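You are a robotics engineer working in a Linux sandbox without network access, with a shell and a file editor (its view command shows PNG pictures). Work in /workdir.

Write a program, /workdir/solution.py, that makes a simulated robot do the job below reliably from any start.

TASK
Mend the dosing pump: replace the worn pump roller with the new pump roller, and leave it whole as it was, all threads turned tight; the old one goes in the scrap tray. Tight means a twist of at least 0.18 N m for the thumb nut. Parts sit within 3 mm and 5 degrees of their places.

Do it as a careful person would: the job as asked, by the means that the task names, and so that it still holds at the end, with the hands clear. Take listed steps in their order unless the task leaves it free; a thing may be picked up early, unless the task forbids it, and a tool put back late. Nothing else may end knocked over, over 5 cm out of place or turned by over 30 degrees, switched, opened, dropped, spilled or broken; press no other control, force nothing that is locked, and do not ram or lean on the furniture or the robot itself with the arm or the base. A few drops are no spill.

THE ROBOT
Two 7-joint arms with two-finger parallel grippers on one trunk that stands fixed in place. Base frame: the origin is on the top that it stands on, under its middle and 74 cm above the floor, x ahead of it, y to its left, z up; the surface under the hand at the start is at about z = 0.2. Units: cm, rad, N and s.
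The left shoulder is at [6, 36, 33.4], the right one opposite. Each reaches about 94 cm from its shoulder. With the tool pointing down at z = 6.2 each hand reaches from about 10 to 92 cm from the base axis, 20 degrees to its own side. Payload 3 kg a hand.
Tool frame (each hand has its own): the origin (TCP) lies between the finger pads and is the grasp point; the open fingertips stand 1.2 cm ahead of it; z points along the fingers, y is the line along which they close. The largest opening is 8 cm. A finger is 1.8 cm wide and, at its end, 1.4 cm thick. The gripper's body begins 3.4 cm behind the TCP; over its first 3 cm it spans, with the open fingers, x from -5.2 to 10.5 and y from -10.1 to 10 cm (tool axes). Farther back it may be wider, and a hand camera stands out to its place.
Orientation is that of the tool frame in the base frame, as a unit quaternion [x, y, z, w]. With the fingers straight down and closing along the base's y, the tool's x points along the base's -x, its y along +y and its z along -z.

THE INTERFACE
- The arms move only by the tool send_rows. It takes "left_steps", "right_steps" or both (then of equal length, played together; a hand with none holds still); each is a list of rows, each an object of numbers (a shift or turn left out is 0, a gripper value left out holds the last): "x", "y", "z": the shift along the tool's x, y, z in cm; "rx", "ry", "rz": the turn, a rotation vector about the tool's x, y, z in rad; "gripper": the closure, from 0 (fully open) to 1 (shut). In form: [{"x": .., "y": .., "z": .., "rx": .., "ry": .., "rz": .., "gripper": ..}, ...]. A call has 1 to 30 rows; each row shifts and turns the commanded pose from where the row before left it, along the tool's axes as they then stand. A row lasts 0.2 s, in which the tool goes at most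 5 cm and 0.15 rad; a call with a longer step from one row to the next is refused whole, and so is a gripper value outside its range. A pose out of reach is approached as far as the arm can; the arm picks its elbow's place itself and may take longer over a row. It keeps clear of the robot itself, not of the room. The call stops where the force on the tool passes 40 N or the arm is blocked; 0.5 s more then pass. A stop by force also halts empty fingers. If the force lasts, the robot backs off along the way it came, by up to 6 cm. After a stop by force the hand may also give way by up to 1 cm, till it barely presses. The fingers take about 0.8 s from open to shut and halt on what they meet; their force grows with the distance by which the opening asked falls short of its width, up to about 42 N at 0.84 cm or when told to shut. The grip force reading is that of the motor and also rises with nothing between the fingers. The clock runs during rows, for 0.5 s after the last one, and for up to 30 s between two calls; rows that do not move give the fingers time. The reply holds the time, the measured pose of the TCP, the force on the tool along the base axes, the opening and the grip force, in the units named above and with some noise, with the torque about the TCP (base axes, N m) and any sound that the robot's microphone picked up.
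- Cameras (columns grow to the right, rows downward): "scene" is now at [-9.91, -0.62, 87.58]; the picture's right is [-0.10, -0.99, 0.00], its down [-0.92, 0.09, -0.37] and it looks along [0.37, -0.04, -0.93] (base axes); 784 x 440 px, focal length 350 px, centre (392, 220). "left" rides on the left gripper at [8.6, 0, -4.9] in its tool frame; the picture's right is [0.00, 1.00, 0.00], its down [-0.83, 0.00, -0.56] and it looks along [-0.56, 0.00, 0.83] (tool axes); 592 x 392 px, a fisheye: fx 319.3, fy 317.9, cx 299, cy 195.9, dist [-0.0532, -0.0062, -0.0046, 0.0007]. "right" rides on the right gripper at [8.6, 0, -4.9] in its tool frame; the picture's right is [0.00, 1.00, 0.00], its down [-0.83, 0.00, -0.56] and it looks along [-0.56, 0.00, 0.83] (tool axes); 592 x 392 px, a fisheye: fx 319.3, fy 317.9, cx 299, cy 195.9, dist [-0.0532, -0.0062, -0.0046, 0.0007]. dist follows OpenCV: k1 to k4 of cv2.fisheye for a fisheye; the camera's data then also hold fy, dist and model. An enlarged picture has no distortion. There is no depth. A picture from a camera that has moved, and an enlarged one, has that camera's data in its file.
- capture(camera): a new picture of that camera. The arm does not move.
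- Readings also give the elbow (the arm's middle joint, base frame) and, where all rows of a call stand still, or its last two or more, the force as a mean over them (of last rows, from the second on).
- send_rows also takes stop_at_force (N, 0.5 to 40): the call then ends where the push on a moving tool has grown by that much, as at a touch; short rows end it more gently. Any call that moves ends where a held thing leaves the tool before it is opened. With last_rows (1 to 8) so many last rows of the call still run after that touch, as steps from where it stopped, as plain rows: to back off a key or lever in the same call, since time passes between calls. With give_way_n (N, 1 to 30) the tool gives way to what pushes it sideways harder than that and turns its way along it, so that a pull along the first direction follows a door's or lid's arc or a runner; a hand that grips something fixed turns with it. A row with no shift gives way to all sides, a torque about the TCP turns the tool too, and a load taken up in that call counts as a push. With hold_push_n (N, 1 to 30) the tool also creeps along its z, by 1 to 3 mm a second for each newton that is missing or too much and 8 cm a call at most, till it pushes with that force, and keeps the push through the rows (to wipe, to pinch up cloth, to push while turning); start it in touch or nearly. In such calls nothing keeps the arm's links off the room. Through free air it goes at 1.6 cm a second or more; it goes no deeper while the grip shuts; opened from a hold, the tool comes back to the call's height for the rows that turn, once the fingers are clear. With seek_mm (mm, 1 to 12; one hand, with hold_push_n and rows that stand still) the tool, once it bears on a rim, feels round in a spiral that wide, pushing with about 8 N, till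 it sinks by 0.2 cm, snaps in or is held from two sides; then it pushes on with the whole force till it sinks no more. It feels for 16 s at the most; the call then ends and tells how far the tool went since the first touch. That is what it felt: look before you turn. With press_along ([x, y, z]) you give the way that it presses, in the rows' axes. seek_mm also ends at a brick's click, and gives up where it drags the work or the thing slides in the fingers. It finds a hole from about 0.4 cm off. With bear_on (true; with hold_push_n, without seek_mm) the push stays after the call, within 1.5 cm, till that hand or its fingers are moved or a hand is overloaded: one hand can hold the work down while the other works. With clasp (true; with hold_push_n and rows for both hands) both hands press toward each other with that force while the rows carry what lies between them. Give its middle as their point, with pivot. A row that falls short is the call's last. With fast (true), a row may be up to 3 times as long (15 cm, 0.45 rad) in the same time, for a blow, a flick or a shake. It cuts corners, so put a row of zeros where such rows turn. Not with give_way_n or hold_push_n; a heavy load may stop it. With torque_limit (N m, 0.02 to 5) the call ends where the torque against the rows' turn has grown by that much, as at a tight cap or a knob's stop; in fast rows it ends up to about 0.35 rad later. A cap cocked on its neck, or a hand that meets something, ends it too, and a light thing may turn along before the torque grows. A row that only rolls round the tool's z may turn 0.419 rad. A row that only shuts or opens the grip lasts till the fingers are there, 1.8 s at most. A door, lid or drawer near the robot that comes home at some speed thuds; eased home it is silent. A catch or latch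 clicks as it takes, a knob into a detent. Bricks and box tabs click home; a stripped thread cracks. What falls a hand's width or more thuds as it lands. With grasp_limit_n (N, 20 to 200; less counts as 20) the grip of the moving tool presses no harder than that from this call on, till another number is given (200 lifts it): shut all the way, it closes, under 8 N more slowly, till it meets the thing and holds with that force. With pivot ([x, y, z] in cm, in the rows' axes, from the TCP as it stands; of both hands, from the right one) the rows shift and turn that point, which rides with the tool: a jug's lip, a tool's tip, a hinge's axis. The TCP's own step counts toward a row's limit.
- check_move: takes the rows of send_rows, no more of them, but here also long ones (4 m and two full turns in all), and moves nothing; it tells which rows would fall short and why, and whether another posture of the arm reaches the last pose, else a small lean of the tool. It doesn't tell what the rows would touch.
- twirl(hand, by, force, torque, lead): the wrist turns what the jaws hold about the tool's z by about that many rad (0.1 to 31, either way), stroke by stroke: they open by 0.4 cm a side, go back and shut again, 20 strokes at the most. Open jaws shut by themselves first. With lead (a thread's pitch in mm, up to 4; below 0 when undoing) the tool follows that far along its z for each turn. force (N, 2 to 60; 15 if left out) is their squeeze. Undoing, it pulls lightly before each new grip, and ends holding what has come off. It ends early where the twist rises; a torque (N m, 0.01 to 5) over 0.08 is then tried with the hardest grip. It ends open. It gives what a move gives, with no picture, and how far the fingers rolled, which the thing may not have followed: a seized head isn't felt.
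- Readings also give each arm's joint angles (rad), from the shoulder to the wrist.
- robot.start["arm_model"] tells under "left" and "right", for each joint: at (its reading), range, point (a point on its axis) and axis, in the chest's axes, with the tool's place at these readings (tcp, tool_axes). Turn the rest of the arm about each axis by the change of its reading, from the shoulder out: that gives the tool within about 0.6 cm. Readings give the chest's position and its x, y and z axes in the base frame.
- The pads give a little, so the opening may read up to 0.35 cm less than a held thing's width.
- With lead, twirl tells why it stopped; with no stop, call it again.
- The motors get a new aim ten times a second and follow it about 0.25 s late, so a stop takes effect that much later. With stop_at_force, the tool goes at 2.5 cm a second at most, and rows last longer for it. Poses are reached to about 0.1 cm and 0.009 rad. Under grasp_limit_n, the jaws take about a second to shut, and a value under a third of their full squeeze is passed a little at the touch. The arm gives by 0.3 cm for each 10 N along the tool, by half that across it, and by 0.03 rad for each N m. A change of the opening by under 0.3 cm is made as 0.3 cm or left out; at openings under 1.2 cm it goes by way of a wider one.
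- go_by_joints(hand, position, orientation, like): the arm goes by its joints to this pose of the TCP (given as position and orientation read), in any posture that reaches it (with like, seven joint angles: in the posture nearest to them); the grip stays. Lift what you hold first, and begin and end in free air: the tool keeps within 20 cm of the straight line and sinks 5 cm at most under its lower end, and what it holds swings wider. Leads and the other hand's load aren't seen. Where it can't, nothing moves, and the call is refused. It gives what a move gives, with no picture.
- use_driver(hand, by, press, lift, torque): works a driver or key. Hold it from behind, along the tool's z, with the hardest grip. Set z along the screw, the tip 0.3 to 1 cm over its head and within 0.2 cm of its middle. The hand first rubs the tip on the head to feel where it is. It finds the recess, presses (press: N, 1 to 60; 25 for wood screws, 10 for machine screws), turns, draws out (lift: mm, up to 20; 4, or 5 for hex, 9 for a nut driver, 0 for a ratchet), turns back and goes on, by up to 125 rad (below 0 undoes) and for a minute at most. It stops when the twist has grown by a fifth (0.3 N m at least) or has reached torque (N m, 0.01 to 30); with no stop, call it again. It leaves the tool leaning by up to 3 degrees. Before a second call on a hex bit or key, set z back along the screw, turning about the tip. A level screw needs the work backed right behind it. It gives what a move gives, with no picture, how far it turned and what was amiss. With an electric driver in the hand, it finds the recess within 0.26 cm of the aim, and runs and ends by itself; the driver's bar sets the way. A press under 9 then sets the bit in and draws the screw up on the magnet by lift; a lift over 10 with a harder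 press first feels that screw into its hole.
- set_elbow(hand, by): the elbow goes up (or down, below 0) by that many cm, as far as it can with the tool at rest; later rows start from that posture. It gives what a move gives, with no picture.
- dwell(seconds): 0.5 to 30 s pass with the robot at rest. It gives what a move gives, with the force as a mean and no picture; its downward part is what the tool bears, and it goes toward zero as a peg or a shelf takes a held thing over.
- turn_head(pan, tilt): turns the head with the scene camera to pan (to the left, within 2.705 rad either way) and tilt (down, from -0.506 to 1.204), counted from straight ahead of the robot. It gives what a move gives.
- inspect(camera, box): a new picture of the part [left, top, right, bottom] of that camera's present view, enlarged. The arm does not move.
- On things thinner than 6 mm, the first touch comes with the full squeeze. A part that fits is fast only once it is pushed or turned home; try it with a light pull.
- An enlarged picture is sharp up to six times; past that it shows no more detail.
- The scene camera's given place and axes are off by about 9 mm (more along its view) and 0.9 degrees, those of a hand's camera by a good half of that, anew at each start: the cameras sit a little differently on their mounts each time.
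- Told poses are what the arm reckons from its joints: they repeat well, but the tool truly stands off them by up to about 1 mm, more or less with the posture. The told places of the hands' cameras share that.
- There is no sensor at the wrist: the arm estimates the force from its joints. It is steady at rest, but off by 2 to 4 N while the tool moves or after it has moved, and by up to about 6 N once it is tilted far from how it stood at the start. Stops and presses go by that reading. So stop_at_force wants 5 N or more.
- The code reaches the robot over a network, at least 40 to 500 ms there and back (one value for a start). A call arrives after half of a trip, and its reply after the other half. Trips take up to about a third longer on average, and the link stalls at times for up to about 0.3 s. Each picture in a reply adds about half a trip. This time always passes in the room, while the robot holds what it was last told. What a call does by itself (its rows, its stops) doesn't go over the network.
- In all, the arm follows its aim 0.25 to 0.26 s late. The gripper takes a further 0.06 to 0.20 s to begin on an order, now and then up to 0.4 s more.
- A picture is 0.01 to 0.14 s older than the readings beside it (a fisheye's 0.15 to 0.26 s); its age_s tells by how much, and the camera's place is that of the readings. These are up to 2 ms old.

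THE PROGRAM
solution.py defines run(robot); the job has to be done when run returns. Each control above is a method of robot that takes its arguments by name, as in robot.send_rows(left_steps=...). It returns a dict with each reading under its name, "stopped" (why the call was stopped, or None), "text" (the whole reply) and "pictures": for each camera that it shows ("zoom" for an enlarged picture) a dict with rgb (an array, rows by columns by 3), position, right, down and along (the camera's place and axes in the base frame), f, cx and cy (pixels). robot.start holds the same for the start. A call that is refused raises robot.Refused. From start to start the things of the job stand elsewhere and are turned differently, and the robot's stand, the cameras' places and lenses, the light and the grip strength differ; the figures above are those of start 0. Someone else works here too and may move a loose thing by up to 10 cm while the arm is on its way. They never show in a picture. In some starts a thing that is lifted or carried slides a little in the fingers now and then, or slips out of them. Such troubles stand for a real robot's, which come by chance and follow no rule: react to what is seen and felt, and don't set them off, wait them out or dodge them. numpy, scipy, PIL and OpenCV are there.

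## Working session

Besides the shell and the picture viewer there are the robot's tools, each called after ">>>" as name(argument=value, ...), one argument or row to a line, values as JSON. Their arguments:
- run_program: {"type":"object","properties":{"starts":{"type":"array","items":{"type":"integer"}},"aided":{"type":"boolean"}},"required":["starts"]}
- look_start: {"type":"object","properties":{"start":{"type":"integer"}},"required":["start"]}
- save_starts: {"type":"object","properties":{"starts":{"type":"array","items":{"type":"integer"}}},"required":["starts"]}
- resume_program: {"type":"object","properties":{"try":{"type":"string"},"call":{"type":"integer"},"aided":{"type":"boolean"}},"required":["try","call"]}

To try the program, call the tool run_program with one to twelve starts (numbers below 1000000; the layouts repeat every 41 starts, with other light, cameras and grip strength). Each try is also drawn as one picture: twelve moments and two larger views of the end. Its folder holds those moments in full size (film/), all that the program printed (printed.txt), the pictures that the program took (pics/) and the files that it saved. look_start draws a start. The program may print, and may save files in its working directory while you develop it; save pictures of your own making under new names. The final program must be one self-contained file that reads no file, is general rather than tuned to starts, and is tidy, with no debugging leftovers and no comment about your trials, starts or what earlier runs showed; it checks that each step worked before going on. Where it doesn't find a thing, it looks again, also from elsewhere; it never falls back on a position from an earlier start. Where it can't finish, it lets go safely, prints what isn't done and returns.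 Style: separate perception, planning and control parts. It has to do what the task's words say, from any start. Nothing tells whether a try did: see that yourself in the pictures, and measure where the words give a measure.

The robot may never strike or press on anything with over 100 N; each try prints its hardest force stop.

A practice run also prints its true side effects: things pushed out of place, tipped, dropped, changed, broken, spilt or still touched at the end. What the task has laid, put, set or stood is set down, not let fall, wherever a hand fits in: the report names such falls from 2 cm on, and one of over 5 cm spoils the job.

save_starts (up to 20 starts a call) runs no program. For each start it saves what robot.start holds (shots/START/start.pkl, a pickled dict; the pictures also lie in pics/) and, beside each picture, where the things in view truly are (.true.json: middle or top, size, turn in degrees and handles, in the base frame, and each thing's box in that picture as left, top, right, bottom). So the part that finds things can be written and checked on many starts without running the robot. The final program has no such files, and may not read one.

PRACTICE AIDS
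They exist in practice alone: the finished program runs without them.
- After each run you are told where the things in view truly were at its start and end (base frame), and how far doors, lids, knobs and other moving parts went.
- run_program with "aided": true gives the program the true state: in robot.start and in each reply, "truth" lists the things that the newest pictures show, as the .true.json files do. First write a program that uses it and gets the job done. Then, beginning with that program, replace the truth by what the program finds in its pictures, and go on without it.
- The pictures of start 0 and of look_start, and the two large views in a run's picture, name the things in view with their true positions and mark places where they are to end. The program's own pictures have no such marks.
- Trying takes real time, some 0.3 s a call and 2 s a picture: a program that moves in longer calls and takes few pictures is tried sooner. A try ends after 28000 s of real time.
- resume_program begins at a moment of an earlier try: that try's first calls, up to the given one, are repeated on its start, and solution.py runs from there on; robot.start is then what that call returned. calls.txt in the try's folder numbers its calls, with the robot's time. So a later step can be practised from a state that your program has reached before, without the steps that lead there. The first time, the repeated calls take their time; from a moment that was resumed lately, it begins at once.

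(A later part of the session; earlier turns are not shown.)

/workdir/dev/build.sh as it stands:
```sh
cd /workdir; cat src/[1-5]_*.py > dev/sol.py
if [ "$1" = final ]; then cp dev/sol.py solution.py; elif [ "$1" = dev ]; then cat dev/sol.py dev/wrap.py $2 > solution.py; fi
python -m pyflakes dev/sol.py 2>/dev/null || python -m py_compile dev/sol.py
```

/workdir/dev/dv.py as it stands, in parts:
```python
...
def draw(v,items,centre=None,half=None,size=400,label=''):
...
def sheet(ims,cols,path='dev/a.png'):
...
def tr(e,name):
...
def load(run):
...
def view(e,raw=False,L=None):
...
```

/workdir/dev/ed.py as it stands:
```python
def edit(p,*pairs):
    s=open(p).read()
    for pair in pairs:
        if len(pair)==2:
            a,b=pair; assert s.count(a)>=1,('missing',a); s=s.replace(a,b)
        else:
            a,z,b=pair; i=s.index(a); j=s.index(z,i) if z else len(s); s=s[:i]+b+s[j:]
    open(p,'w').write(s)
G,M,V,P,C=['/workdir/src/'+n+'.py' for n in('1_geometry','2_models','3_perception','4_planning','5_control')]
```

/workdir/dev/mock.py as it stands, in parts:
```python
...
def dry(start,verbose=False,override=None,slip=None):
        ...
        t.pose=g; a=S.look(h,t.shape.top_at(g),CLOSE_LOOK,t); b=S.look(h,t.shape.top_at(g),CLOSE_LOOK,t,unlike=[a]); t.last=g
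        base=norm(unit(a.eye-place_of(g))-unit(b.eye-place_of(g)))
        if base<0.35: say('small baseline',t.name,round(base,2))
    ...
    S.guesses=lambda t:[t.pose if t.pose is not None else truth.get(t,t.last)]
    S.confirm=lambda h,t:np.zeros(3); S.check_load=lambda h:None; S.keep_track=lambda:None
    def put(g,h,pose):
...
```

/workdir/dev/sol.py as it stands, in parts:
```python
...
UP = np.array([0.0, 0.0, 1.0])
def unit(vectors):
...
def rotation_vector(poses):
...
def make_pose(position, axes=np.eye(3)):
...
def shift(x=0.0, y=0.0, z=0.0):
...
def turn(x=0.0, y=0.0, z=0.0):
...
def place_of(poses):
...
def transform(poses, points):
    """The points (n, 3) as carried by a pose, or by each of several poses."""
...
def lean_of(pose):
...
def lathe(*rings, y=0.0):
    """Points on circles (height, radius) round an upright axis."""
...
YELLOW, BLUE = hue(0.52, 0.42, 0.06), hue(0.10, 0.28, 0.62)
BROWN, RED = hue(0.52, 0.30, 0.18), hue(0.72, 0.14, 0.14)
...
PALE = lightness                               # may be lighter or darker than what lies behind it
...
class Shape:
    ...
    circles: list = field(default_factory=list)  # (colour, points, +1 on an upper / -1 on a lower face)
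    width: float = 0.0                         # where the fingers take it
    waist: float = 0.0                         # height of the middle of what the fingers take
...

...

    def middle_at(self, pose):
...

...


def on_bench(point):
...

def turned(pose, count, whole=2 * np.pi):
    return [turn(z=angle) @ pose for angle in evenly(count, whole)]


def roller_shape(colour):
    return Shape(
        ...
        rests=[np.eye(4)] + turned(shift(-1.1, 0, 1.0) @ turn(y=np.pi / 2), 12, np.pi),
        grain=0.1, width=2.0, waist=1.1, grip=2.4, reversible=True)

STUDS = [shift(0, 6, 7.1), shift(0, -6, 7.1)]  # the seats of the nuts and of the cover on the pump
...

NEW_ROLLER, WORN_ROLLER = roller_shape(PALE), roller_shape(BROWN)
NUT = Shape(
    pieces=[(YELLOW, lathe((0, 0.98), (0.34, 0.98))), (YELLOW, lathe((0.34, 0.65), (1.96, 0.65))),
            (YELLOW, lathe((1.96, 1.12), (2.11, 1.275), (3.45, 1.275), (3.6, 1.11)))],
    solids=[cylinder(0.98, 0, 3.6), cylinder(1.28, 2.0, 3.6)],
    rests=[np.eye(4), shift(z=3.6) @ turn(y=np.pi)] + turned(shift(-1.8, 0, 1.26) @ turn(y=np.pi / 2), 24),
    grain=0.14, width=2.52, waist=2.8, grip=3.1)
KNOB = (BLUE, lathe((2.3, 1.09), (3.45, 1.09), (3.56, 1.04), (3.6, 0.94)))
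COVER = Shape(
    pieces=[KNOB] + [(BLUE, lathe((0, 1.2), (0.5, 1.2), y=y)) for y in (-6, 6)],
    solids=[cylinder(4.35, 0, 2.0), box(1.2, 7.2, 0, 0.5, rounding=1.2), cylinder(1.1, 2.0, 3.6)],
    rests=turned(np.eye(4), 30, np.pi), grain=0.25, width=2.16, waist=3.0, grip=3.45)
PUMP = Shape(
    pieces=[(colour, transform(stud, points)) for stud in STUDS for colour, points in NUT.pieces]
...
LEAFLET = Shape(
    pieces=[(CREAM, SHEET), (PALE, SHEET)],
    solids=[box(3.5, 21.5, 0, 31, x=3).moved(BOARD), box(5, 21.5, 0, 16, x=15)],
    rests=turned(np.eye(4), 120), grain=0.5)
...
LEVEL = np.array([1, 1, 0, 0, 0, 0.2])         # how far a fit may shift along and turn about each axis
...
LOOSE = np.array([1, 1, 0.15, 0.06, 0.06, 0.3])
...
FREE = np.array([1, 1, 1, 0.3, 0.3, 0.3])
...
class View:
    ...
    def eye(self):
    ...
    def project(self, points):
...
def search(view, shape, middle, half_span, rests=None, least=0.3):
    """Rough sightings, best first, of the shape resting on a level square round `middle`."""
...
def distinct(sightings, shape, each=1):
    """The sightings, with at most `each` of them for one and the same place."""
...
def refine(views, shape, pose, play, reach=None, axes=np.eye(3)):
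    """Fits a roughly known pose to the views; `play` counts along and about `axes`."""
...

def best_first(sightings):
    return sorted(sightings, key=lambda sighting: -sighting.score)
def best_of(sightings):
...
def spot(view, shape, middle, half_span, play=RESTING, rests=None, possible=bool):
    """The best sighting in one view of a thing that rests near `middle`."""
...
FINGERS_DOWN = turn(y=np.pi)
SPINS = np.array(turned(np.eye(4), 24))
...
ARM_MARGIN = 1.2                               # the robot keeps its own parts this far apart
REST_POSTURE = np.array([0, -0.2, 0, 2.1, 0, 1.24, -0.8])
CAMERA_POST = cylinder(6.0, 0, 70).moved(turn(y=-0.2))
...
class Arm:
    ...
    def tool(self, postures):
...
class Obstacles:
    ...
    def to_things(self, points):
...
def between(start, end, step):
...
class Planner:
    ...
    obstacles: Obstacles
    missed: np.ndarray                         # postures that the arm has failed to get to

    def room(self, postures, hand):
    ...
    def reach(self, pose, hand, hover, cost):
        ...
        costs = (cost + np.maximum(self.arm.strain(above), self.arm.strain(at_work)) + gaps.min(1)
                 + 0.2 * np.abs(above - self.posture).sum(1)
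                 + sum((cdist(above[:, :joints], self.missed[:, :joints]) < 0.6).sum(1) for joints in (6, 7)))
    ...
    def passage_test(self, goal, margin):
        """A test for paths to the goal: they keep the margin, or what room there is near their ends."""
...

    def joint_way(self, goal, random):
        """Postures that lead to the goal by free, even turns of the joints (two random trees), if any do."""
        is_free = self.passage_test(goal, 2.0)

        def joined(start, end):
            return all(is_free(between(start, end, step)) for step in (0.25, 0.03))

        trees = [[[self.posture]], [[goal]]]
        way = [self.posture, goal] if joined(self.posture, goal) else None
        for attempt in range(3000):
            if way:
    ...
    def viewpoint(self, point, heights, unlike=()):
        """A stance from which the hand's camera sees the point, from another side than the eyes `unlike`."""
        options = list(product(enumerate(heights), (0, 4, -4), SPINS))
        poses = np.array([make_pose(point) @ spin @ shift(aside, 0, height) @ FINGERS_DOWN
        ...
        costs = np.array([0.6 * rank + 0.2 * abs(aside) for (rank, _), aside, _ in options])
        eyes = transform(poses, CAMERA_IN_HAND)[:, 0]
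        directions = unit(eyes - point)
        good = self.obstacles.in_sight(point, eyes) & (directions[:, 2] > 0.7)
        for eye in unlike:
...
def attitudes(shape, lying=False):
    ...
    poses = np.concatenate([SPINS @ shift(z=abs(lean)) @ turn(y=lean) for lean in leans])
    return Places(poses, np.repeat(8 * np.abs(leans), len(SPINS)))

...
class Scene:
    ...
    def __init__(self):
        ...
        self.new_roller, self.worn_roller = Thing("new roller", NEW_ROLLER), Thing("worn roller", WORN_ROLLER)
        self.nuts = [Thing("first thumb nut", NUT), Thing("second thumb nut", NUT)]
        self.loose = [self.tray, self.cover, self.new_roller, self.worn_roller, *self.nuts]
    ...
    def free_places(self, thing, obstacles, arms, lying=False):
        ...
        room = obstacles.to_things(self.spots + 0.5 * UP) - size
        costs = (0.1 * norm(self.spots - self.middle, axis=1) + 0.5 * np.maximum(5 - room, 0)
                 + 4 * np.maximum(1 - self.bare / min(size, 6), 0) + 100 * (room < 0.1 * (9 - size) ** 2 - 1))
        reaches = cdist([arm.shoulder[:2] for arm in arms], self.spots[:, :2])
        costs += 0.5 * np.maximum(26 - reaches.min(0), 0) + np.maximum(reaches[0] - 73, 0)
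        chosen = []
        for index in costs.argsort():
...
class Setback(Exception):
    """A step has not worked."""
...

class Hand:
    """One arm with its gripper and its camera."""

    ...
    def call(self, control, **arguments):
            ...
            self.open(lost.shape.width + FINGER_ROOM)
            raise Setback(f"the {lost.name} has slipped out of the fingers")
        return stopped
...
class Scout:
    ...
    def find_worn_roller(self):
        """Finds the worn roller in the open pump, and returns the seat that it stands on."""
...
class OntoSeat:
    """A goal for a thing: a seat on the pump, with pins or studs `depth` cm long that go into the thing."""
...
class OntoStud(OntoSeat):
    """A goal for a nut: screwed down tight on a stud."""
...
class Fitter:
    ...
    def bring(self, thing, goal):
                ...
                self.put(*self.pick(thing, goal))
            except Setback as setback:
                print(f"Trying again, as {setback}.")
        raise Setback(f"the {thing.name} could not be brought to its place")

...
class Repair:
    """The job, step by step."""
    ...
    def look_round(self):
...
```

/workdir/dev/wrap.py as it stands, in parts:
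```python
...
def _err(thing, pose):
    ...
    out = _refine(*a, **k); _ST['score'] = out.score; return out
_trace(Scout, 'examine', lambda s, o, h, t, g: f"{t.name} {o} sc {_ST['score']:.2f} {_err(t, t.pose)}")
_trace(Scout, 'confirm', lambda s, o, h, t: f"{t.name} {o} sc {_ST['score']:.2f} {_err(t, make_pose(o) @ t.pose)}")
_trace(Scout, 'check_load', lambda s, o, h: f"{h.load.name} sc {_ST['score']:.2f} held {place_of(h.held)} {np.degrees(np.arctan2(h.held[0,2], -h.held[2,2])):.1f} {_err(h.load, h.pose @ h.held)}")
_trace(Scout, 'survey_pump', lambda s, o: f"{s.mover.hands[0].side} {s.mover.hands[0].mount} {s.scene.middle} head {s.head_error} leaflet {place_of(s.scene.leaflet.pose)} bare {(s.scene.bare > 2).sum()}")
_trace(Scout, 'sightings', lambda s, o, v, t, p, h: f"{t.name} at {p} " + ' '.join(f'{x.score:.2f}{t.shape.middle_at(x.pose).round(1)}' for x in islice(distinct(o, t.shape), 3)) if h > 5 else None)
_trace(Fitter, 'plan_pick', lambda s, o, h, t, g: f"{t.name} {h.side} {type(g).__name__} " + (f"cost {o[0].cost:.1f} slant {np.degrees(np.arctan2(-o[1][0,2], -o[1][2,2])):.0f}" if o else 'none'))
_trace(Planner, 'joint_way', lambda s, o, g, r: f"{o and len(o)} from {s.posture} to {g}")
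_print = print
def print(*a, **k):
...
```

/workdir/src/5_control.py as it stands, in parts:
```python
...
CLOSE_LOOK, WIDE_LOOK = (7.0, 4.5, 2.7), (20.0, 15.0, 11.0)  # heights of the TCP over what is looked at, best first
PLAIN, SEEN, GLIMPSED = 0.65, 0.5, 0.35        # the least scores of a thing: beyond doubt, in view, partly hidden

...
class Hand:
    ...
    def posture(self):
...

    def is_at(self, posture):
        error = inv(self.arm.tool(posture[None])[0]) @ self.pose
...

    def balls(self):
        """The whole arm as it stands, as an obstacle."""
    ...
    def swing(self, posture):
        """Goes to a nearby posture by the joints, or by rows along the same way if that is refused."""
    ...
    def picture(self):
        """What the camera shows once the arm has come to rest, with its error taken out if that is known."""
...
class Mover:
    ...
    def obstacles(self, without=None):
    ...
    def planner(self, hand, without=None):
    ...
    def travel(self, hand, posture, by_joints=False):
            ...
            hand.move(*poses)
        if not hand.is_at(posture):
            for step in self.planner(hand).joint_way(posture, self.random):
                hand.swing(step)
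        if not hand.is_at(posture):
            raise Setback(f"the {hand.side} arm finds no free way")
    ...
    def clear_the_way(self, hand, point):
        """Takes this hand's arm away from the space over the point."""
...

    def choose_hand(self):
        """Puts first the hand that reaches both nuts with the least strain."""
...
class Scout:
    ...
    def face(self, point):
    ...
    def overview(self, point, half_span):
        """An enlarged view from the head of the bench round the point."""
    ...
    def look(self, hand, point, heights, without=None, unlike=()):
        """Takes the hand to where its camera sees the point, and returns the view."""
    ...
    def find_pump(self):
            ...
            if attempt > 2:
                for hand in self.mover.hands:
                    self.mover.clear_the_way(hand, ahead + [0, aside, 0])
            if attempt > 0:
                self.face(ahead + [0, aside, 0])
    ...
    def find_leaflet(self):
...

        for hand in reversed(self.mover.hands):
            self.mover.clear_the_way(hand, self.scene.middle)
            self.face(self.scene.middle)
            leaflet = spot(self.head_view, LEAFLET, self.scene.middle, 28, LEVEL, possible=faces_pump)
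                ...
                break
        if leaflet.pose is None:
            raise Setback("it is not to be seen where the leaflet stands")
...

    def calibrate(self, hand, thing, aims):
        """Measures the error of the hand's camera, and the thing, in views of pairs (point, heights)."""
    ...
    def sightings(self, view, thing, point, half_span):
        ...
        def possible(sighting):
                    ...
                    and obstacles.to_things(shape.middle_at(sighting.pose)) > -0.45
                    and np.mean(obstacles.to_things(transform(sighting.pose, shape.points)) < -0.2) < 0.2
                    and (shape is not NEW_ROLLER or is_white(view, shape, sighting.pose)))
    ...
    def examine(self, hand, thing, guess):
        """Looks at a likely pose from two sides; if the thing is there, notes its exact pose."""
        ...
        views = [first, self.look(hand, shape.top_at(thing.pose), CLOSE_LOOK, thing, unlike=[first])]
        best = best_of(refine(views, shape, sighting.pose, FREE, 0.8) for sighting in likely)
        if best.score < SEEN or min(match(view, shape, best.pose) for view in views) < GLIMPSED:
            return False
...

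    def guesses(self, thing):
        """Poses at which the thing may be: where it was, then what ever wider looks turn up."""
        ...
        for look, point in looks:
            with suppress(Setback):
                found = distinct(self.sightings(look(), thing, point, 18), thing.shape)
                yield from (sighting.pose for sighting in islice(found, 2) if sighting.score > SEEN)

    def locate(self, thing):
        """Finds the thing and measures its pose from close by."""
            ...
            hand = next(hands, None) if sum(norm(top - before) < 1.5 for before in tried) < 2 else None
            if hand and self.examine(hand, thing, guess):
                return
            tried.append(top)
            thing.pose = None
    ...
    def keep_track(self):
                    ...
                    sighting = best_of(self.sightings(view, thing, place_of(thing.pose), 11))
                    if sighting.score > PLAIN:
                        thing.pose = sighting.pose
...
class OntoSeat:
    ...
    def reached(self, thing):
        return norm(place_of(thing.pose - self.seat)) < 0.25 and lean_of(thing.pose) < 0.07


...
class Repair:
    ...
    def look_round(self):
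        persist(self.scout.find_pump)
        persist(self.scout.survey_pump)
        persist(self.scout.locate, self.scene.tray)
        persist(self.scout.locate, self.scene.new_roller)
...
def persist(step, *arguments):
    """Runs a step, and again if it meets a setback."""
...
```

```bash
cd /workdir; cat > dev/t10.py <<'E'
from dv import *
L=load('011_start2'); ims=[]
for i in (80,88,96,97,99,101,104,109):
    e=L[i]; v=view(e,L=L); t=tr(e,'pump cover')[0]
    if i==96: print(t)
    P=make_pose(np.add(t['centre'],[0,0,-1.8]))@turn(z=np.radians(t['yaw']+90))
    px=v.project(np.array(t['centre'])); ims.append(draw(v,[],px,320*8/norm(v.eye-t['centre']),size=330,label=i))
sheet(ims,4)
E
python dev/t10.py
```

```text
{'name': 'pump cover', 'centre': [24.5, 0.2, 3.5], 'size': [14.4, 8.7, 3.6], 'yaw': -172.0, 'tilt': 22, 'foot_top_z': [-1.0, 8.0]}
```

View /workdir/dev/a.png

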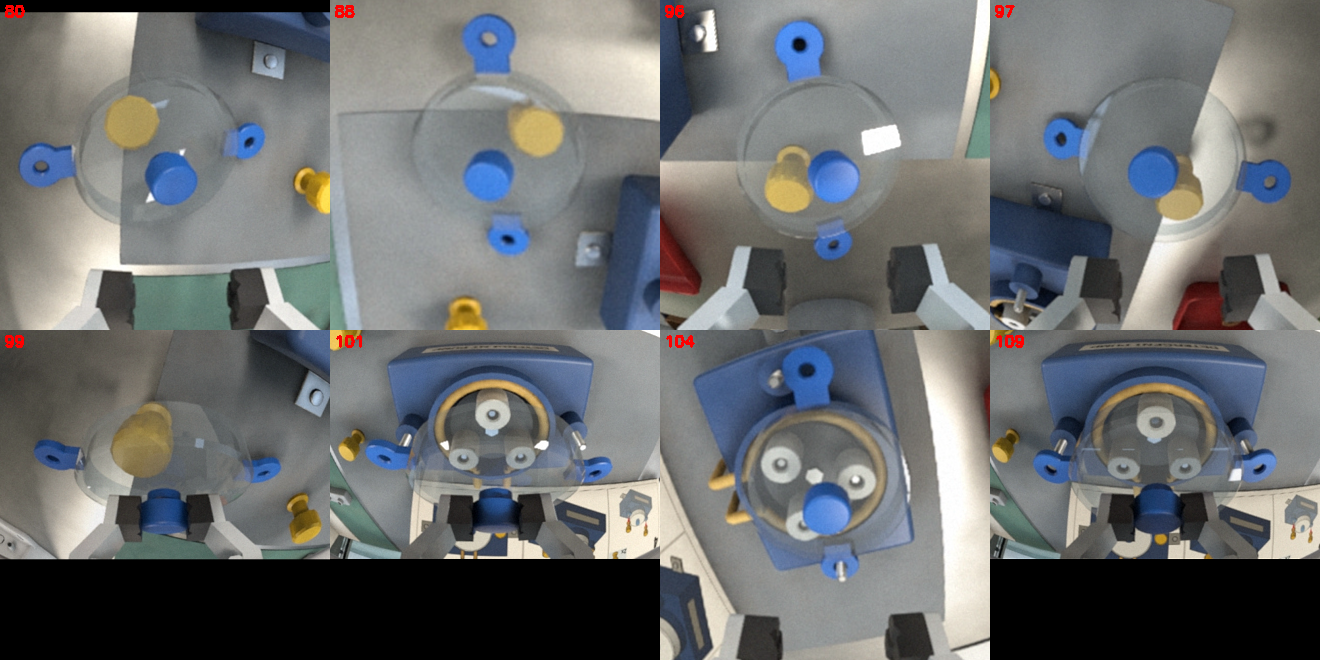

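```bash
cd /workdir/dev && python - <<'E'
from ed import *
edit(M,('''    pieces=[KNOB] + [(BLUE, lathe((0, 1.2), (0.5, 1.2), y=y)) for y in (-6, 6)],
''','''    pieces=[KNOB] + [(BLUE, lathe((0, 1.2), (0.5, 1.2), y=y)) for y in (-6, 6)]
    + [(BLUE, np.array(list(product((-0.8, 0.8), (4.3 * side, 6 * side), (0, 0.5))))) for side in (-1, 1)],
    circles=[(PALE, lathe((0.5, 0.42), y=y), 1) for y in (-6, 6)],
'''))
edit(V,('def best_first(','''def fit_askew(views, shape, sightings):
    """Fits a thing that may lie any way, by refining poses scattered round the best sightings so far."""
    random = np.random.default_rng(0)
    for _ in range(120):
        sightings = best_first(sightings)[:5]
        pose = sightings[random.integers(len(sightings))].pose
        tipped = pose @ shift(z=shape.waist) @ turn(*random.normal(0, 0.3, 3)) @ shift(z=-shape.waist)
        nearer = random.normal(0, 1.2) * unit(views[0].eye - place_of(pose))
        sightings.append(refine(views, shape, make_pose(nearer) @ tipped, FREE, 6 * shape.grain))
    return best_of(sightings)


def best_first('''))
E
cd ..; sh dev/build.sh; cat > dev/t10.py <<'E'
from dv import *
L=load('011_start2'); ims=[]
for ij in ((96,97),(97,96),(80,97),(103,104),(110,111),(75,76)):
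    vs=[view(L[i],L=L) for i in ij]; t=tr(L[ij[0]],'pump cover')[0]
    rough=list(islice(distinct(search(vs[0],COVER,on_bench(np.array(t['centre']))+UP*6.6*(t['centre'][2]>6),3),COVER,3),3))
    lk=[refine(vs[:1],COVER,s.pose,LOOSE) for s in rough]; c=[refine(vs,COVER,s.pose,FREE,.8) for s in lk]; t0=time.time()
    b=fit_askew(vs,COVER,c)
    print(ij,round(best_of(lk).score,2),round(best_of(c).score,2),round(b.score,2),COVER.middle_at(b.pose)-t['centre'],np.degrees(lean_of(b.pose)).round(1),t['tilt'],round(time.time()-t0,1))
    ims.append(draw(vs[1],[(COVER,b.pose)],size=400))
sheet(ims,3)
E
python dev/t10.py
```

```text
(96, 97) 0.52 0.65 0.79 [-0.12 -0.02 -0.01] 21.8 22 6.0
(97, 96) 0.52 0.79 0.79 [-0.12 -0.02 -0.01] 21.9 22 5.8
(80, 97) 0.33 0.52 0.78 [-0.12 -0.01 -0.  ] 21.8 22 6.1
(103, 104) 0.71 0.68 0.68 [-0.03  0.05 -0.01] 0.2 0 5.6
(110, 111) 0.66 0.67 0.68 [-0.11  0.01 -0.01] 0.2 0 5.8
(75, 76) 0.84 0.78 0.79 [-0.09 -0.   -0.  ] 0.9 1 5.8
```

View /workdir/dev/a.png

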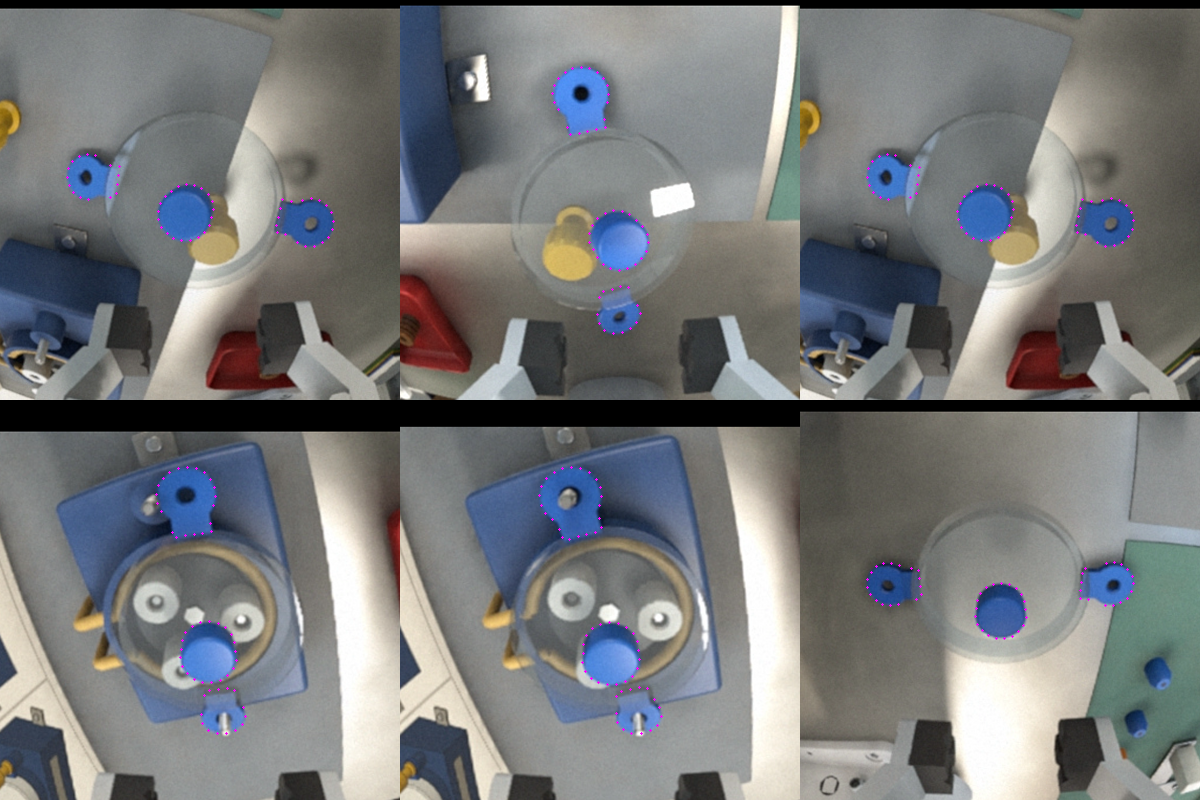

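```bash
cd /workdir; cat > dev/stat.sh <<'E'
# score statistics: sh dev/stat.sh 'runs/011*'
cat $1/out.txt | python -c "
import sys,re,collections,numpy as np
D=collections.defaultdict(list)
for l in sys.stdin:
    m=re.search(r'(examine|confirm|check_load): (?:first |second )?([a-z ]+?) (True |\[.*?\] )?sc ([0-9.]+).*ERR \[(.*?)\]',l)
    if m:
        e=np.array(m[5].split(),float)
        if np.hypot(*e[:2])<2: D[m[1],m[2]].append([float(m[4]),np.hypot(*e[:2]),abs(e[2])])
for k in sorted(D):
    a=np.array(D[k]); print(k,len(a),'score',np.percentile(a[:,0],[0,10,50]).round(2),'xy',np.percentile(a[:,1],[50,90,100]).round(2),'z',a[:,2].max().round(2))
"
E
sh dev/stat.sh 'runs/0[01][19]*'
cd dev && python - <<'E'
from ed import *
edit(M,('''    circles=[(PALE, lathe((0.5, 0.42), y=y), 1) for y in (-6, 6)],
''',''),
('''    width: float = 0.0 ''','''    sure: float = 0.52                         # the score that nothing else reaches from close by
    width: float = 0.0 '''),
('def roller_shape(colour):','def roller_shape(colour, sure):'),('grain=0.1, width=2.0','grain=0.1, sure=sure, width=2.0'),
('roller_shape(PALE), roller_shape(BROWN)','roller_shape(PALE, 0.68), roller_shape(BROWN, 0.5)'))
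edit(P,('''    missed: np.ndarray                         # postures that the arm has failed to get to
''','''    missed: np.ndarray                         # postures that the arm has failed to get to
'''),
('''+ 0.2 * np.abs(above - self.posture).sum(1)''','''+ np.abs(above - self.posture) @ EFFORT'''),
('''REST_POSTURE =''','''EFFORT = np.array([0.2, 0.2, 0.2, 0.2, 0.5, 0.2, 0.2])  # what speaks against turning each joint by 1 rad
REST_POSTURE ='''),
('''    def joint_way(self, goal, random):
        """Postures that lead to the goal by free, even turns of the joints (two random trees), if any do."""
        is_free = self.passage_test(goal, 2.0)

        def joined(start, end):
            return all(is_free(between(start, end, step)) for step in (0.25, 0.03))
''','''    def joint_way(self, goal, rise, random):
        """Postures that lead to the goal by free, even turns of the joints (two random trees), if any do.

        The tool goes no more than `rise` cm above the higher end of the way.
        """
        is_free = self.passage_test(goal, 2.0)
        ceiling = self.arm.tool(np.array([self.posture, goal]))[:, 2, 3].max() + rise

        def joined(start, end):
            return (self.arm.tool(between(start, end, 0.25))[:, 2, 3].max() < ceiling
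                    and all(is_free(between(start, end, step)) for step in (0.25, 0.03)))
'''),('for attempt in range(3000):','for attempt in range(50 * rise):'),
('''        options = list(product(enumerate(heights), (0, 4, -4), SPINS))''','''        eyes = transform(poses, CAM''','''        slants = [(0, np.eye(4))] + [(1.0, turn(y=lean)) for lean in (-0.3, 0.3)]
        options = list(product(enumerate(heights), (0, 4, -4), slants, SPINS))
        poses = np.array([make_pose(point) @ spin @ slant @ shift(aside, 0, height) @ FINGERS_DOWN
                          for (_, height), aside, (_, slant), spin in options])
        costs = np.array([0.6 * rank + 0.2 * abs(aside) + cost for (rank, _), aside, (cost, _), _ in options])
'''),
('(directions[:, 2] > 0.7)','(directions[:, 2] > 0.65)'),
('np.repeat(8 * np.abs(leans)','np.repeat(25 * np.abs(leans)'),
('4 * np.maximum(1 - self.bare / min(size, 6), 0)','4 * np.maximum(1 - self.bare / size, 0)'),
('''        costs += 0.5 * np.maximum(26 - reaches.min(0), 0) + np.maximum(reaches[0] - 73, 0)
''','''        costs += 0.5 * np.maximum(26 - reaches.min(0), 0) + 0.1 * np.maximum(38 - reaches[0], 0)
        costs += np.maximum(reaches[0] - 73, 0) + 0.5 * np.maximum(away - 24, 0)
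'''),
('''        costs = (0.1 * norm(self.spots - self.middle, axis=1) +''','''        away = norm(self.spots - self.middle, axis=1)
        costs = (0.1 * away +'''))
edit(C,('''    def is_at(self, posture):''','    def balls(self)','''    def is_at(self, posture, within=np.inf):
        """Whether the tool is where the posture has it, with elbow and wrist `within` so many rad of it."""
        error = inv(self.arm.tool(posture[None])[0]) @ self.pose
        return (norm(place_of(error)) < 0.5 and norm(rotation_vector(error)) < 0.06
                and np.abs(self.posture - posture)[3:].max() < within)

'''),
('''        if not hand.is_at(posture):
            for step in self.planner(hand).joint_way(posture, self.random):
                hand.swing(step)
''','''        if not hand.is_at(posture, 0.4):
            rises = (4, 10, 60) if hand.load else (60,)
            ways = (self.planner(hand).joint_way(posture, rise, self.random) for rise in rises)
            for step in next(filter(None, ways), []):
                hand.swing(step)
'''),
('''PLAIN, SEEN, GLIMPSED = 0.65, 0.5, 0.35        # the least scores of a thing: beyond doubt, in view, partly hidden''',
 '''SEEN, GLIMPSED = 0.5, 0.3                      # the least scores of a thing in plain view, and of one half hidden'''),
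('if sighting.score > PLAIN:','if sighting.score > thing.shape.sure:'),
('''        for hand in reversed(self.mover.hands):
            self.mover.clear_the_way(hand, self.scene.middle)
''','''        if leaflet.pose is None''','''        self.mover.clear_the_view(self.scene.middle)
        self.face(self.scene.middle)
        leaflet = spot(self.head_view, LEAFLET, self.scene.middle, 28, LEVEL, possible=faces_pump)
'''),
('''                for hand in self.mover.hands:
                    self.mover.clear_the_way(hand, ahead + [0, aside, 0])
''','''                self.mover.clear_the_view(ahead + [0, aside, 0])
'''),
('''    def choose_hand(self):''','''    def clear_the_view(self, point):
        for hand in reversed(self.hands):
            if not hand.load:
                self.clear_the_way(hand, point)

    def choose_hand(self):'''),
('''    def calibrate(self, hand, thing, aims):''','''    def glance_round(self):
        """Notes roughly where the head sees the tray and the new roller."""
        views = [(self.overview(point, 16), point) for point in round_about(self.scene.middle)]
        for thing in (self.scene.tray, self.scene.new_roller):
            sighting = best_of(each for view, point in views for each in self.sightings(view, thing, point, 18))
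            if sighting.score > 0.85 * thing.shape.sure:
                thing.pose = sighting.pose

    def calibrate(self, hand, thing, aims):'''),
('''        persist(self.scout.survey_pump)
''','''        self.scout.glance_round()
        persist(self.scout.survey_pump)
'''),
('< -0.2) < 0.2','< -0.2) < 0.1'),
('''        best = best_of(refine(views, shape, sighting.pose, FREE, 0.8) for sighting in likely)
        if best.score < SEEN or''','''        likely = [refine(views, shape, sighting.pose, FREE, 0.8) for sighting in likely]
        best = best_of(likely)
        if best.score < shape.sure or np.sin(lean_of(best.pose)) > 0.08:
            best = fit_askew(views, shape, likely)
        if best.score < shape.sure or'''),
('    def guesses(self, thing):','    def locate(','''    def wider_looks(self, near):
        """Views of the bench round a point, each with the point that it is aimed at."""
        hand = self.mover.hands[0]
        yield hand.picture(), near
        with suppress(Setback):
            yield self.look(hand, near + 2 * UP, WIDE_LOOK), near
        with suppress(Setback):
            self.mover.clear_the_view(near)
        for point in round_about(near):
            yield self.overview(point, 16), point
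        in_sight = partial(self.mover.obstacles().in_sight, eyes=self.head_view.eye)
        for point in sorted(round_about(near)[1:], key=lambda point: in_sight(point + lathe((0, 6))).sum()):
            with suppress(Setback):
                yield self.look(hand, point + 2 * UP, WIDE_LOOK), point

    def guesses(self, thing):
        """Poses at which the thing may be: where it was, then what ever wider looks turn up, the faint ones last."""
        if thing.pose is not None:
            yield thing.pose
        faint = []
        for view, point in self.wider_looks(self.scene.middle if thing.last is None else on_bench(place_of(thing.last))):
            for sighting in islice(distinct(self.sightings(view, thing, point, 18), thing.shape), 2):
                if sighting.score > 0.85 * thing.shape.sure:
                    yield sighting.pose
                elif sighting.score > GLIMPSED:
                    faint.append(sighting)
        yield from (sighting.pose for sighting in islice(distinct(best_first(faint), thing.shape), 4))

'''),
('''            if hand and self.examine(hand, thing, guess):
                return
''','''            with suppress(Setback):
                if hand and self.examine(hand, thing, guess):
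                    return
'''),
('''        return norm(place_of(thing.pose - self.seat)) < 0.25 and lean_of(thing.pose) < 0.07
''','''        error = inv(self.seat) @ thing.pose
        return (norm(place_of(error)) < 0.25 and lean_of(error) < 0.07
                and (thing.shape is not COVER or abs(error[0, 1]) < 0.05))
'''))
edit(M,('''def turned(pose''','''def round_about(point):
    """The point and six more, a hand's span away all round it."""
    return [point, *(point + lathe((0, 18))[::6])]


def turned(pose'''))
edit('wrap.py',('lambda s, o, g, r: f"{o and len(o)}','lambda s, o, g, rise, r: f"{len(o)} rise {rise}'),
("""f"{t.name} {o} sc {_ST['score']:.2f} {_err(t, t.pose)}")""","""f"{t.name} {o} sc {_ST['score']:.2f} {_err(t, t.pose)}")
_best_of = best_of
def best_of(s):
    out = _best_of(s); _ST['score'] = out.score; return out"""))
E
cd ..; sh dev/build.sh; grep -n "suppress(Setback)" src/5_control.py
```

```text
('check_load', 'cover') 47 score [0.26 0.31 0.51] xy [0.13 0.19 0.21] z 0.16
('check_load', 'new roller') 37 score [0.56 0.69 0.8 ] xy [0.08 0.14 0.2 ] z 0.1
('check_load', 'thumb nut') 81 score [0.41 0.66 0.78] xy [0.09 0.14 0.25] z 0.1
('check_load', 'worn roller') 21 score [0.55 0.6  0.71] xy [0.09 0.16 0.25] z 0.08
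('confirm', 'cover') 14 score [0.43 0.56 0.72] xy [0.14 0.2  0.25] z 0.07
('confirm', 'new roller') 14 score [0.71 0.8  0.9 ] xy [0.1  0.16 0.18] z 0.06
('confirm', 'thumb nut') 24 score [0.76 0.81 0.91] xy [0.1  0.17 0.21] z 0.07
('confirm', 'worn roller') 7 score [0.76 0.77 0.79] xy [0.07 0.14 0.15] z 0.03
('examine', 'cover') 26 score [0.09 0.6  0.69] xy [0.1  0.17 0.33] z 0.07
('examine', 'new roller') 25 score [0.74 0.82 0.87] xy [0.1  0.16 0.19] z 0.06
('examine', 'scrap tray') 23 score [0.8  0.81 0.86] xy [0.19 0.25 0.37] z 0.88
('examine', 'thumb nut') 48 score [0.79 0.85 0.92] xy [0.13 0.16 0.18] z 0.08
('examine', 'worn roller') 21 score [0.54 0.71 0.77] xy [0.09 0.14 0.22] z 0.08
381:        with suppress(Setback):
383:        with suppress(Setback):
389:            with suppress(Setback):
412:            with suppress(Setback):
661:            with suppress(Setback):
664:            with suppress(Setback):
721:                with suppress(Setback):
```

```bash
cd /workdir/dev && python - <<'E'
from ed import *
edit(C,('''class Hand:
''','''class Slip(Exception):
    """A thing has left the jaws; whatever was being done with it has to begin anew."""


class Hand:
'''),
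('raise Setback(f"the {lost.name} has slipped','raise Slip(f"the {lost.name} has slipped'),
('''            except Setback as setback:
                print(f"Trying again, as {setback}.")
        raise''','''            except (Setback, Slip) as setback:
                print(f"Trying again, as {setback}.")
        raise'''),
('''            with suppress(Setback):
                if hand.load:''','''            with suppress(Setback, Slip):
                if hand.load:'''))
edit('mock.py',('S.confirm=','S.glance_round=lambda:None; S.confirm='))
E
cd ..; sh dev/build.sh dev; export OMP_NUM_THREADS=1; (timeout 560 python dev/mock.py $(seq 0 2 29) & timeout 560 python dev/mock.py $(seq 1 2 29); wait) | sort -n
```

```text
0 right cpu 31 swings 92   [left slant -0 cost 3.4]
1 right cpu 22 swings 30 
2 right cpu 22 swings 26 
3 right cpu 20 swings 8 
4 left cpu 25 swings 136 
5 right cpu 21 swings 28 
6 right cpu 21 swings 28 
7 right cpu 23 swings 37 
8 right cpu 23 swings 50 
9 right cpu 20 swings 13 
10 right cpu 25 swings 39 
11 right cpu 30 swings 64 
12 right cpu 23 swings 35 
13 right cpu 25 swings 30 
14 right cpu 25 swings 38 
15 right cpu 21 swings 16 
16 right cpu 22 swings 19 
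17 right cpu 26 swings 36   [right slant -11 cost 5.4]
18 right cpu 24 swings 24 
19 right cpu 23 swings 33 
20 right cpu 24 swings 22 
21 right cpu 23 swings 20 
22 right cpu 23 swings 20 
23 left cpu 27 swings 128 
24 right cpu 25 swings 53 
25 right cpu 21 swings 12 
26 right cpu 23 swings 22 
27 left cpu 26 swings 116 
28 left cpu 26 swings 126 
29 right cpu 22 swings 12 
```

```bash
cd /workdir; cat > dev/mock2.py <<'E'
"""dry runs with a part lying at a random place: python dev/mock2.py nut|roller|upside seed0 seed1"""
from mock import *
kind=sys.argv[1]
for seed in range(int(sys.argv[2]),int(sys.argv[3])):
    rng=np.random.default_rng(seed); start=int(rng.integers(30)); where=[]
    def carry(job):
        sc=job.scene; job.look_round(); P=sc.pump.pose
        t=sc.new_roller if kind=='roller' else sc.nuts[0]; t.pose=None
        if kind=='roller':
            sc.cover.pose=sc.nuts[0].pose=sc.nuts[1].pose=None; job.pin=job.scout.find_worn_roller(); sc.worn_roller.pose=None
        ob=job.mover.obstacles()
        while True:
            p=rng.uniform([-14,-20],[12,20]); rest={'roller':NEW_ROLLER.rests[1],'nut':shift(-1.8,0,0.97)@turn(y=np.radians(83)),'upside':NUT.rests[1]}[kind]
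            pose=P@shift(*p)@turn(z=rng.uniform(0,6.28))@rest
            if ob.to_things(transform(pose,t.shape.points)).min()>0.05: break
        t.pose=t.last=pose; print(seed,p.round(),round(np.degrees(np.arctan2(*(inv(P)@pose)[1::-1,2]))),end=' | ')
        try: job.fitter.bring(t,OntoSeat(job.scout,job.pin,2.2) if kind=='roller' else OntoStud(job.scout,P@STUDS[0]))
        except Setback as e: print('FAILED',end=' ')
    Repair.carry_out=carry; sol.ATTEMPTS=6
    dry(start,True)
E
export OMP_NUM_THREADS=1; python dev/mock.py -v 0; (timeout 500 python dev/mock2.py nut 0 16 > /tmp/a.txt & timeout 500 python dev/mock2.py roller 0 16 > /tmp/b.txt; wait); cat /tmp/a.txt /tmp/b.txt | sed 's/Trying again, as //g; s/first th//g; s/new roll>/>/g' | cut -c1-230
```

```text
0 right cpu 33 swings 92   first th>Aside[30 28]  second t>Aside[12  3]  cover>Aside[10 10]  worn rol>IntoTr[20 -8]  new roll>OntoSe[24 10]  [left slant -0 cost 3.4]  cover>Aside[10 10]  cover>OntoSe[26 10]  first th>OntoSt[26 16]  second t>OntoSt[26  4]
0 [ -7. -18.] 6 | 25 right cpu 13 swings 26   [right slant -90 cost 7.2]  >Aside[39 24] lean90  [right slant 65 cost 8.9]  >Aside[38 26] lean9  >OntoSt[31 16]
1 [ 11. -14.] -19 | FAILED 14 right cpu 40 swings 24   [right slant -55 cost 7.4]  >Aside[11  9] lean90  [right slant -55 cost 5.3]  >Aside[11  9] lean90  [right slant -55 cost 5.6]  >Aside[11  9] lean90  [right slant -55 cost 5.3
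2 [-6. 13.] 33 | 25 right cpu 21 swings 20   [right slant -180 cost 8.9]  >Aside[34 27] lean90  [right slant -90 cost 8.9]  >Aside[37 25] lean90  [right slant -55 cost 7.7]  >Aside[34 27] lean90  [right slant 65 cost 6.9]  >Aside[
3 [-8. 12.] -151 | FAILED 24 right cpu 19 swings 46 !! no hand can get at the umb nut.!! no hand can get at the umb nut.!! no hand can get at the umb nut.!! no hand can get at the umb nut.!! no hand can get at the umb nut.!! no ha
4 [-1. 19.] 29 | 21 right cpu 19 swings 53   [right slant 55 cost 7.9]  >Aside[ 5 12]small baseline umb nut 0.21  [right slant -20 cost 3.7]  >Aside[ 8 10]  [right slant -20 cost 2.2]  >Aside[ 8 10]  [right slant 11 cost 4.0]  >As
5 [-13.  -5.] 147 | 20 right cpu 18 swings 37   [right slant -90 cost 7.0]  >Aside[33 27] lean90  [right slant -65 cost 4.2]  >Aside[32 27] lean90  [right slant 65 cost 8.6]  >Aside[34 32] lean9  >OntoSt[26 16]
6 [12.  5.] -117 | FAILED 13 right cpu 17 swings 40 !! no hand can get at the umb nut.!! no hand can get at the umb nut.!! no hand can get at the umb nut.!! no hand can get at the umb nut.!! no hand can get at the umb nut.!! no ha
7 [ 9. 11.] 81 | 28 left cpu 9 swings 47   [left slant 65 cost 9.9]  >Aside[20 14] lean9  >OntoSt[31 42]
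8 [12. -7.] -76 | FAILED 21 right cpu 17 swings 46 !! no hand can get at the umb nut.!! no hand can get at the umb nut.!! no hand can get at the umb nut.!! no hand can get at the umb nut.!! no hand can get at the umb nut.!! no han
9 [ 5. 17.] -50 | 12 right cpu 19 swings 41   [right slant -90 cost 8.1]  >Aside[16  5] lean90  [right slant -65 cost 9.0]  >Aside[10  9] lean90  [right slant -45 cost 8.5]  >Aside[19  8] lean9  >OntoSt[31 22]
10 [-9. 13.] 54 | 23 left cpu 7 swings 40   [left slant -35 cost 10.1]  >Aside[38 20]  >OntoSt[31 42]
11 [ 0. 19.] 74 | 4 left cpu 8 swings 50   [left slant -35 cost 9.4]  >Aside[36 62]  >OntoSt[31 52]
12 [ 11. -12.] 65 | FAILED 18 right cpu 21 swings 74 !! no hand can get at the umb nut.!! no hand can get at the umb nut.!! no hand can get at the umb nut.!! no hand can get at the umb nut.!! no hand can get at the umb nut.!! no h
13 [ 8. 12.] 94 | FAILED 26 right cpu 19 swings 75 !! no hand can get at the umb nut.!! no hand can get at the umb nut.!! no hand can get at the umb nut.!! no hand can get at the umb nut.!! no hand can get at the umb nut.!! no han
14 [  5. -17.] -127 | FAILED 4 left cpu 23 swings 53   [left slant -90 cost 5.4]  >Aside[37 32] lean90  [left slant -90 cost 5.9]  >Aside[37 32] lean90  [left slant -90 cost 5.9]  >Aside[37 32] lean90  [left slant -90 cost 5.9]  >
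15 [ 7. -6.] 16 | 27 left cpu 8 swings 56   [left slant -45 cost 10.8]  >Aside[43 20] lean9  >OntoSt[31 42]
0 [ -7. -18.] 6 | 25 right cpu 7 swings 12   [right slant -45 cost 9.2]  >Aside[20  0] lean20  >OntoSe[29 10]
1 [ 11. -14.] -19 | 14 right cpu 26 swings 14   [right slant 65 cost 7.8]!! the right arm finds no free way.  >Aside[20  5] lean20  >OntoSe[29 16]
2 [-6. 13.] 33 | 25 right cpu 19 swings 22   [right slant -180 cost 7.4]  >Aside[36 26] lean90  [right slant -55 cost 4.1]  >Aside[36 26] lean90  [right slant -45 cost 8.4]  >Aside[16  9] lean20  >OntoSe[29 10]
3 [-8. 12.] -151 | FAILED 24 right cpu 26 swings 47 !! no hand can get at the new roller.!! no hand can get at the new roller.!! no hand can get at the new roller.!! no hand can get at the new roller.!! no hand can get at the new 
4 [-1. 19.] 29 | 21 right cpu 11 swings 33   [right slant 65 cost 7.2]  >Aside[ 8 10] lean20  >OntoSe[24 10]
5 [-13.  -5.] 147 | 20 right cpu 16 swings 42   [left slant -90 cost 7.7]  >Aside[36 30] lean90  [right slant -45 cost 7.9]  >Aside[32 28] lean20  >OntoSe[24 10]
6 [12.  5.] -117 | FAILED 13 right cpu 22 swings 43 !! no hand can get at the new roller.!! no hand can get at the new roller.!! no hand can get at the new roller.!! no hand can get at the new roller.!! no hand can get at the new 
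7 [ 9. 11.] 81 | 28 left cpu 14 swings 54   [left slant -90 cost 8.0]  >Aside[20 15] lean90  [left slant -45 cost 9.7]  >Aside[20 14] lean20  >OntoSe[29 36]
8 [12. -7.] -76 | 21 right cpu 14 swings 23   [right slant -180 cost 8.4]  >Aside[27 31] lean90  [right slant 65 cost 8.1]  >Aside[ 8 10] lean20  [right slant 11 cost 4.2]  >OntoSe[24 10]
9 [-7.  4.] -80 | 12 right cpu 12 swings 31   [right slant -180 cost 8.2]  >Aside[13  8] lean90  [right slant -45 cost 7.7]  >Aside[19  8] lean20  >OntoSe[29 16]
10 [-9. 13.] 54 | 23 left cpu 8 swings 42   [left slant -45 cost 10.0]  >Aside[40 19] lean20  [left slant 11 cost 0.8]  >OntoSe[29 36]
11 [-10.  17.] 25 | 4 left cpu 8 swings 48   [left slant -45 cost 9.0]  >Aside[37 60] lean20  >OntoSe[29 46]
12 [ 11. -12.] 65 | FAILED 18 right cpu 27 swings 77 !! no hand can get at the new roller.!! no hand can get at the new roller.!! no hand can get at the new roller.!! no hand can get at the new roller.!! no hand can get at the new
13 [ 8. 12.] 94 | FAILED 26 right cpu 30 swings 22   [right slant -180 cost 8.9]  >Aside[27 28] lean90  [right slant -90 cost 5.5]  >Aside[13 10] lean90  [right slant -65 cost 5.4]  >Aside[15 11] lean90  [right slant -65 cost 5.7]
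14 [  5. -17.] -127 | 4 left cpu 10 swings 57   [left slant 65 cost 9.5]  >Aside[37 60] lean20  >OntoSe[29 46]
15 [ 7. -6.] 16 | FAILED 27 left cpu 28 swings 75 !! no hand can get at the new roller.!! no hand can get at the new roller.!! no hand can get at the new roller.!! no hand can get at the new roller.!! no hand can get at the new ro
```

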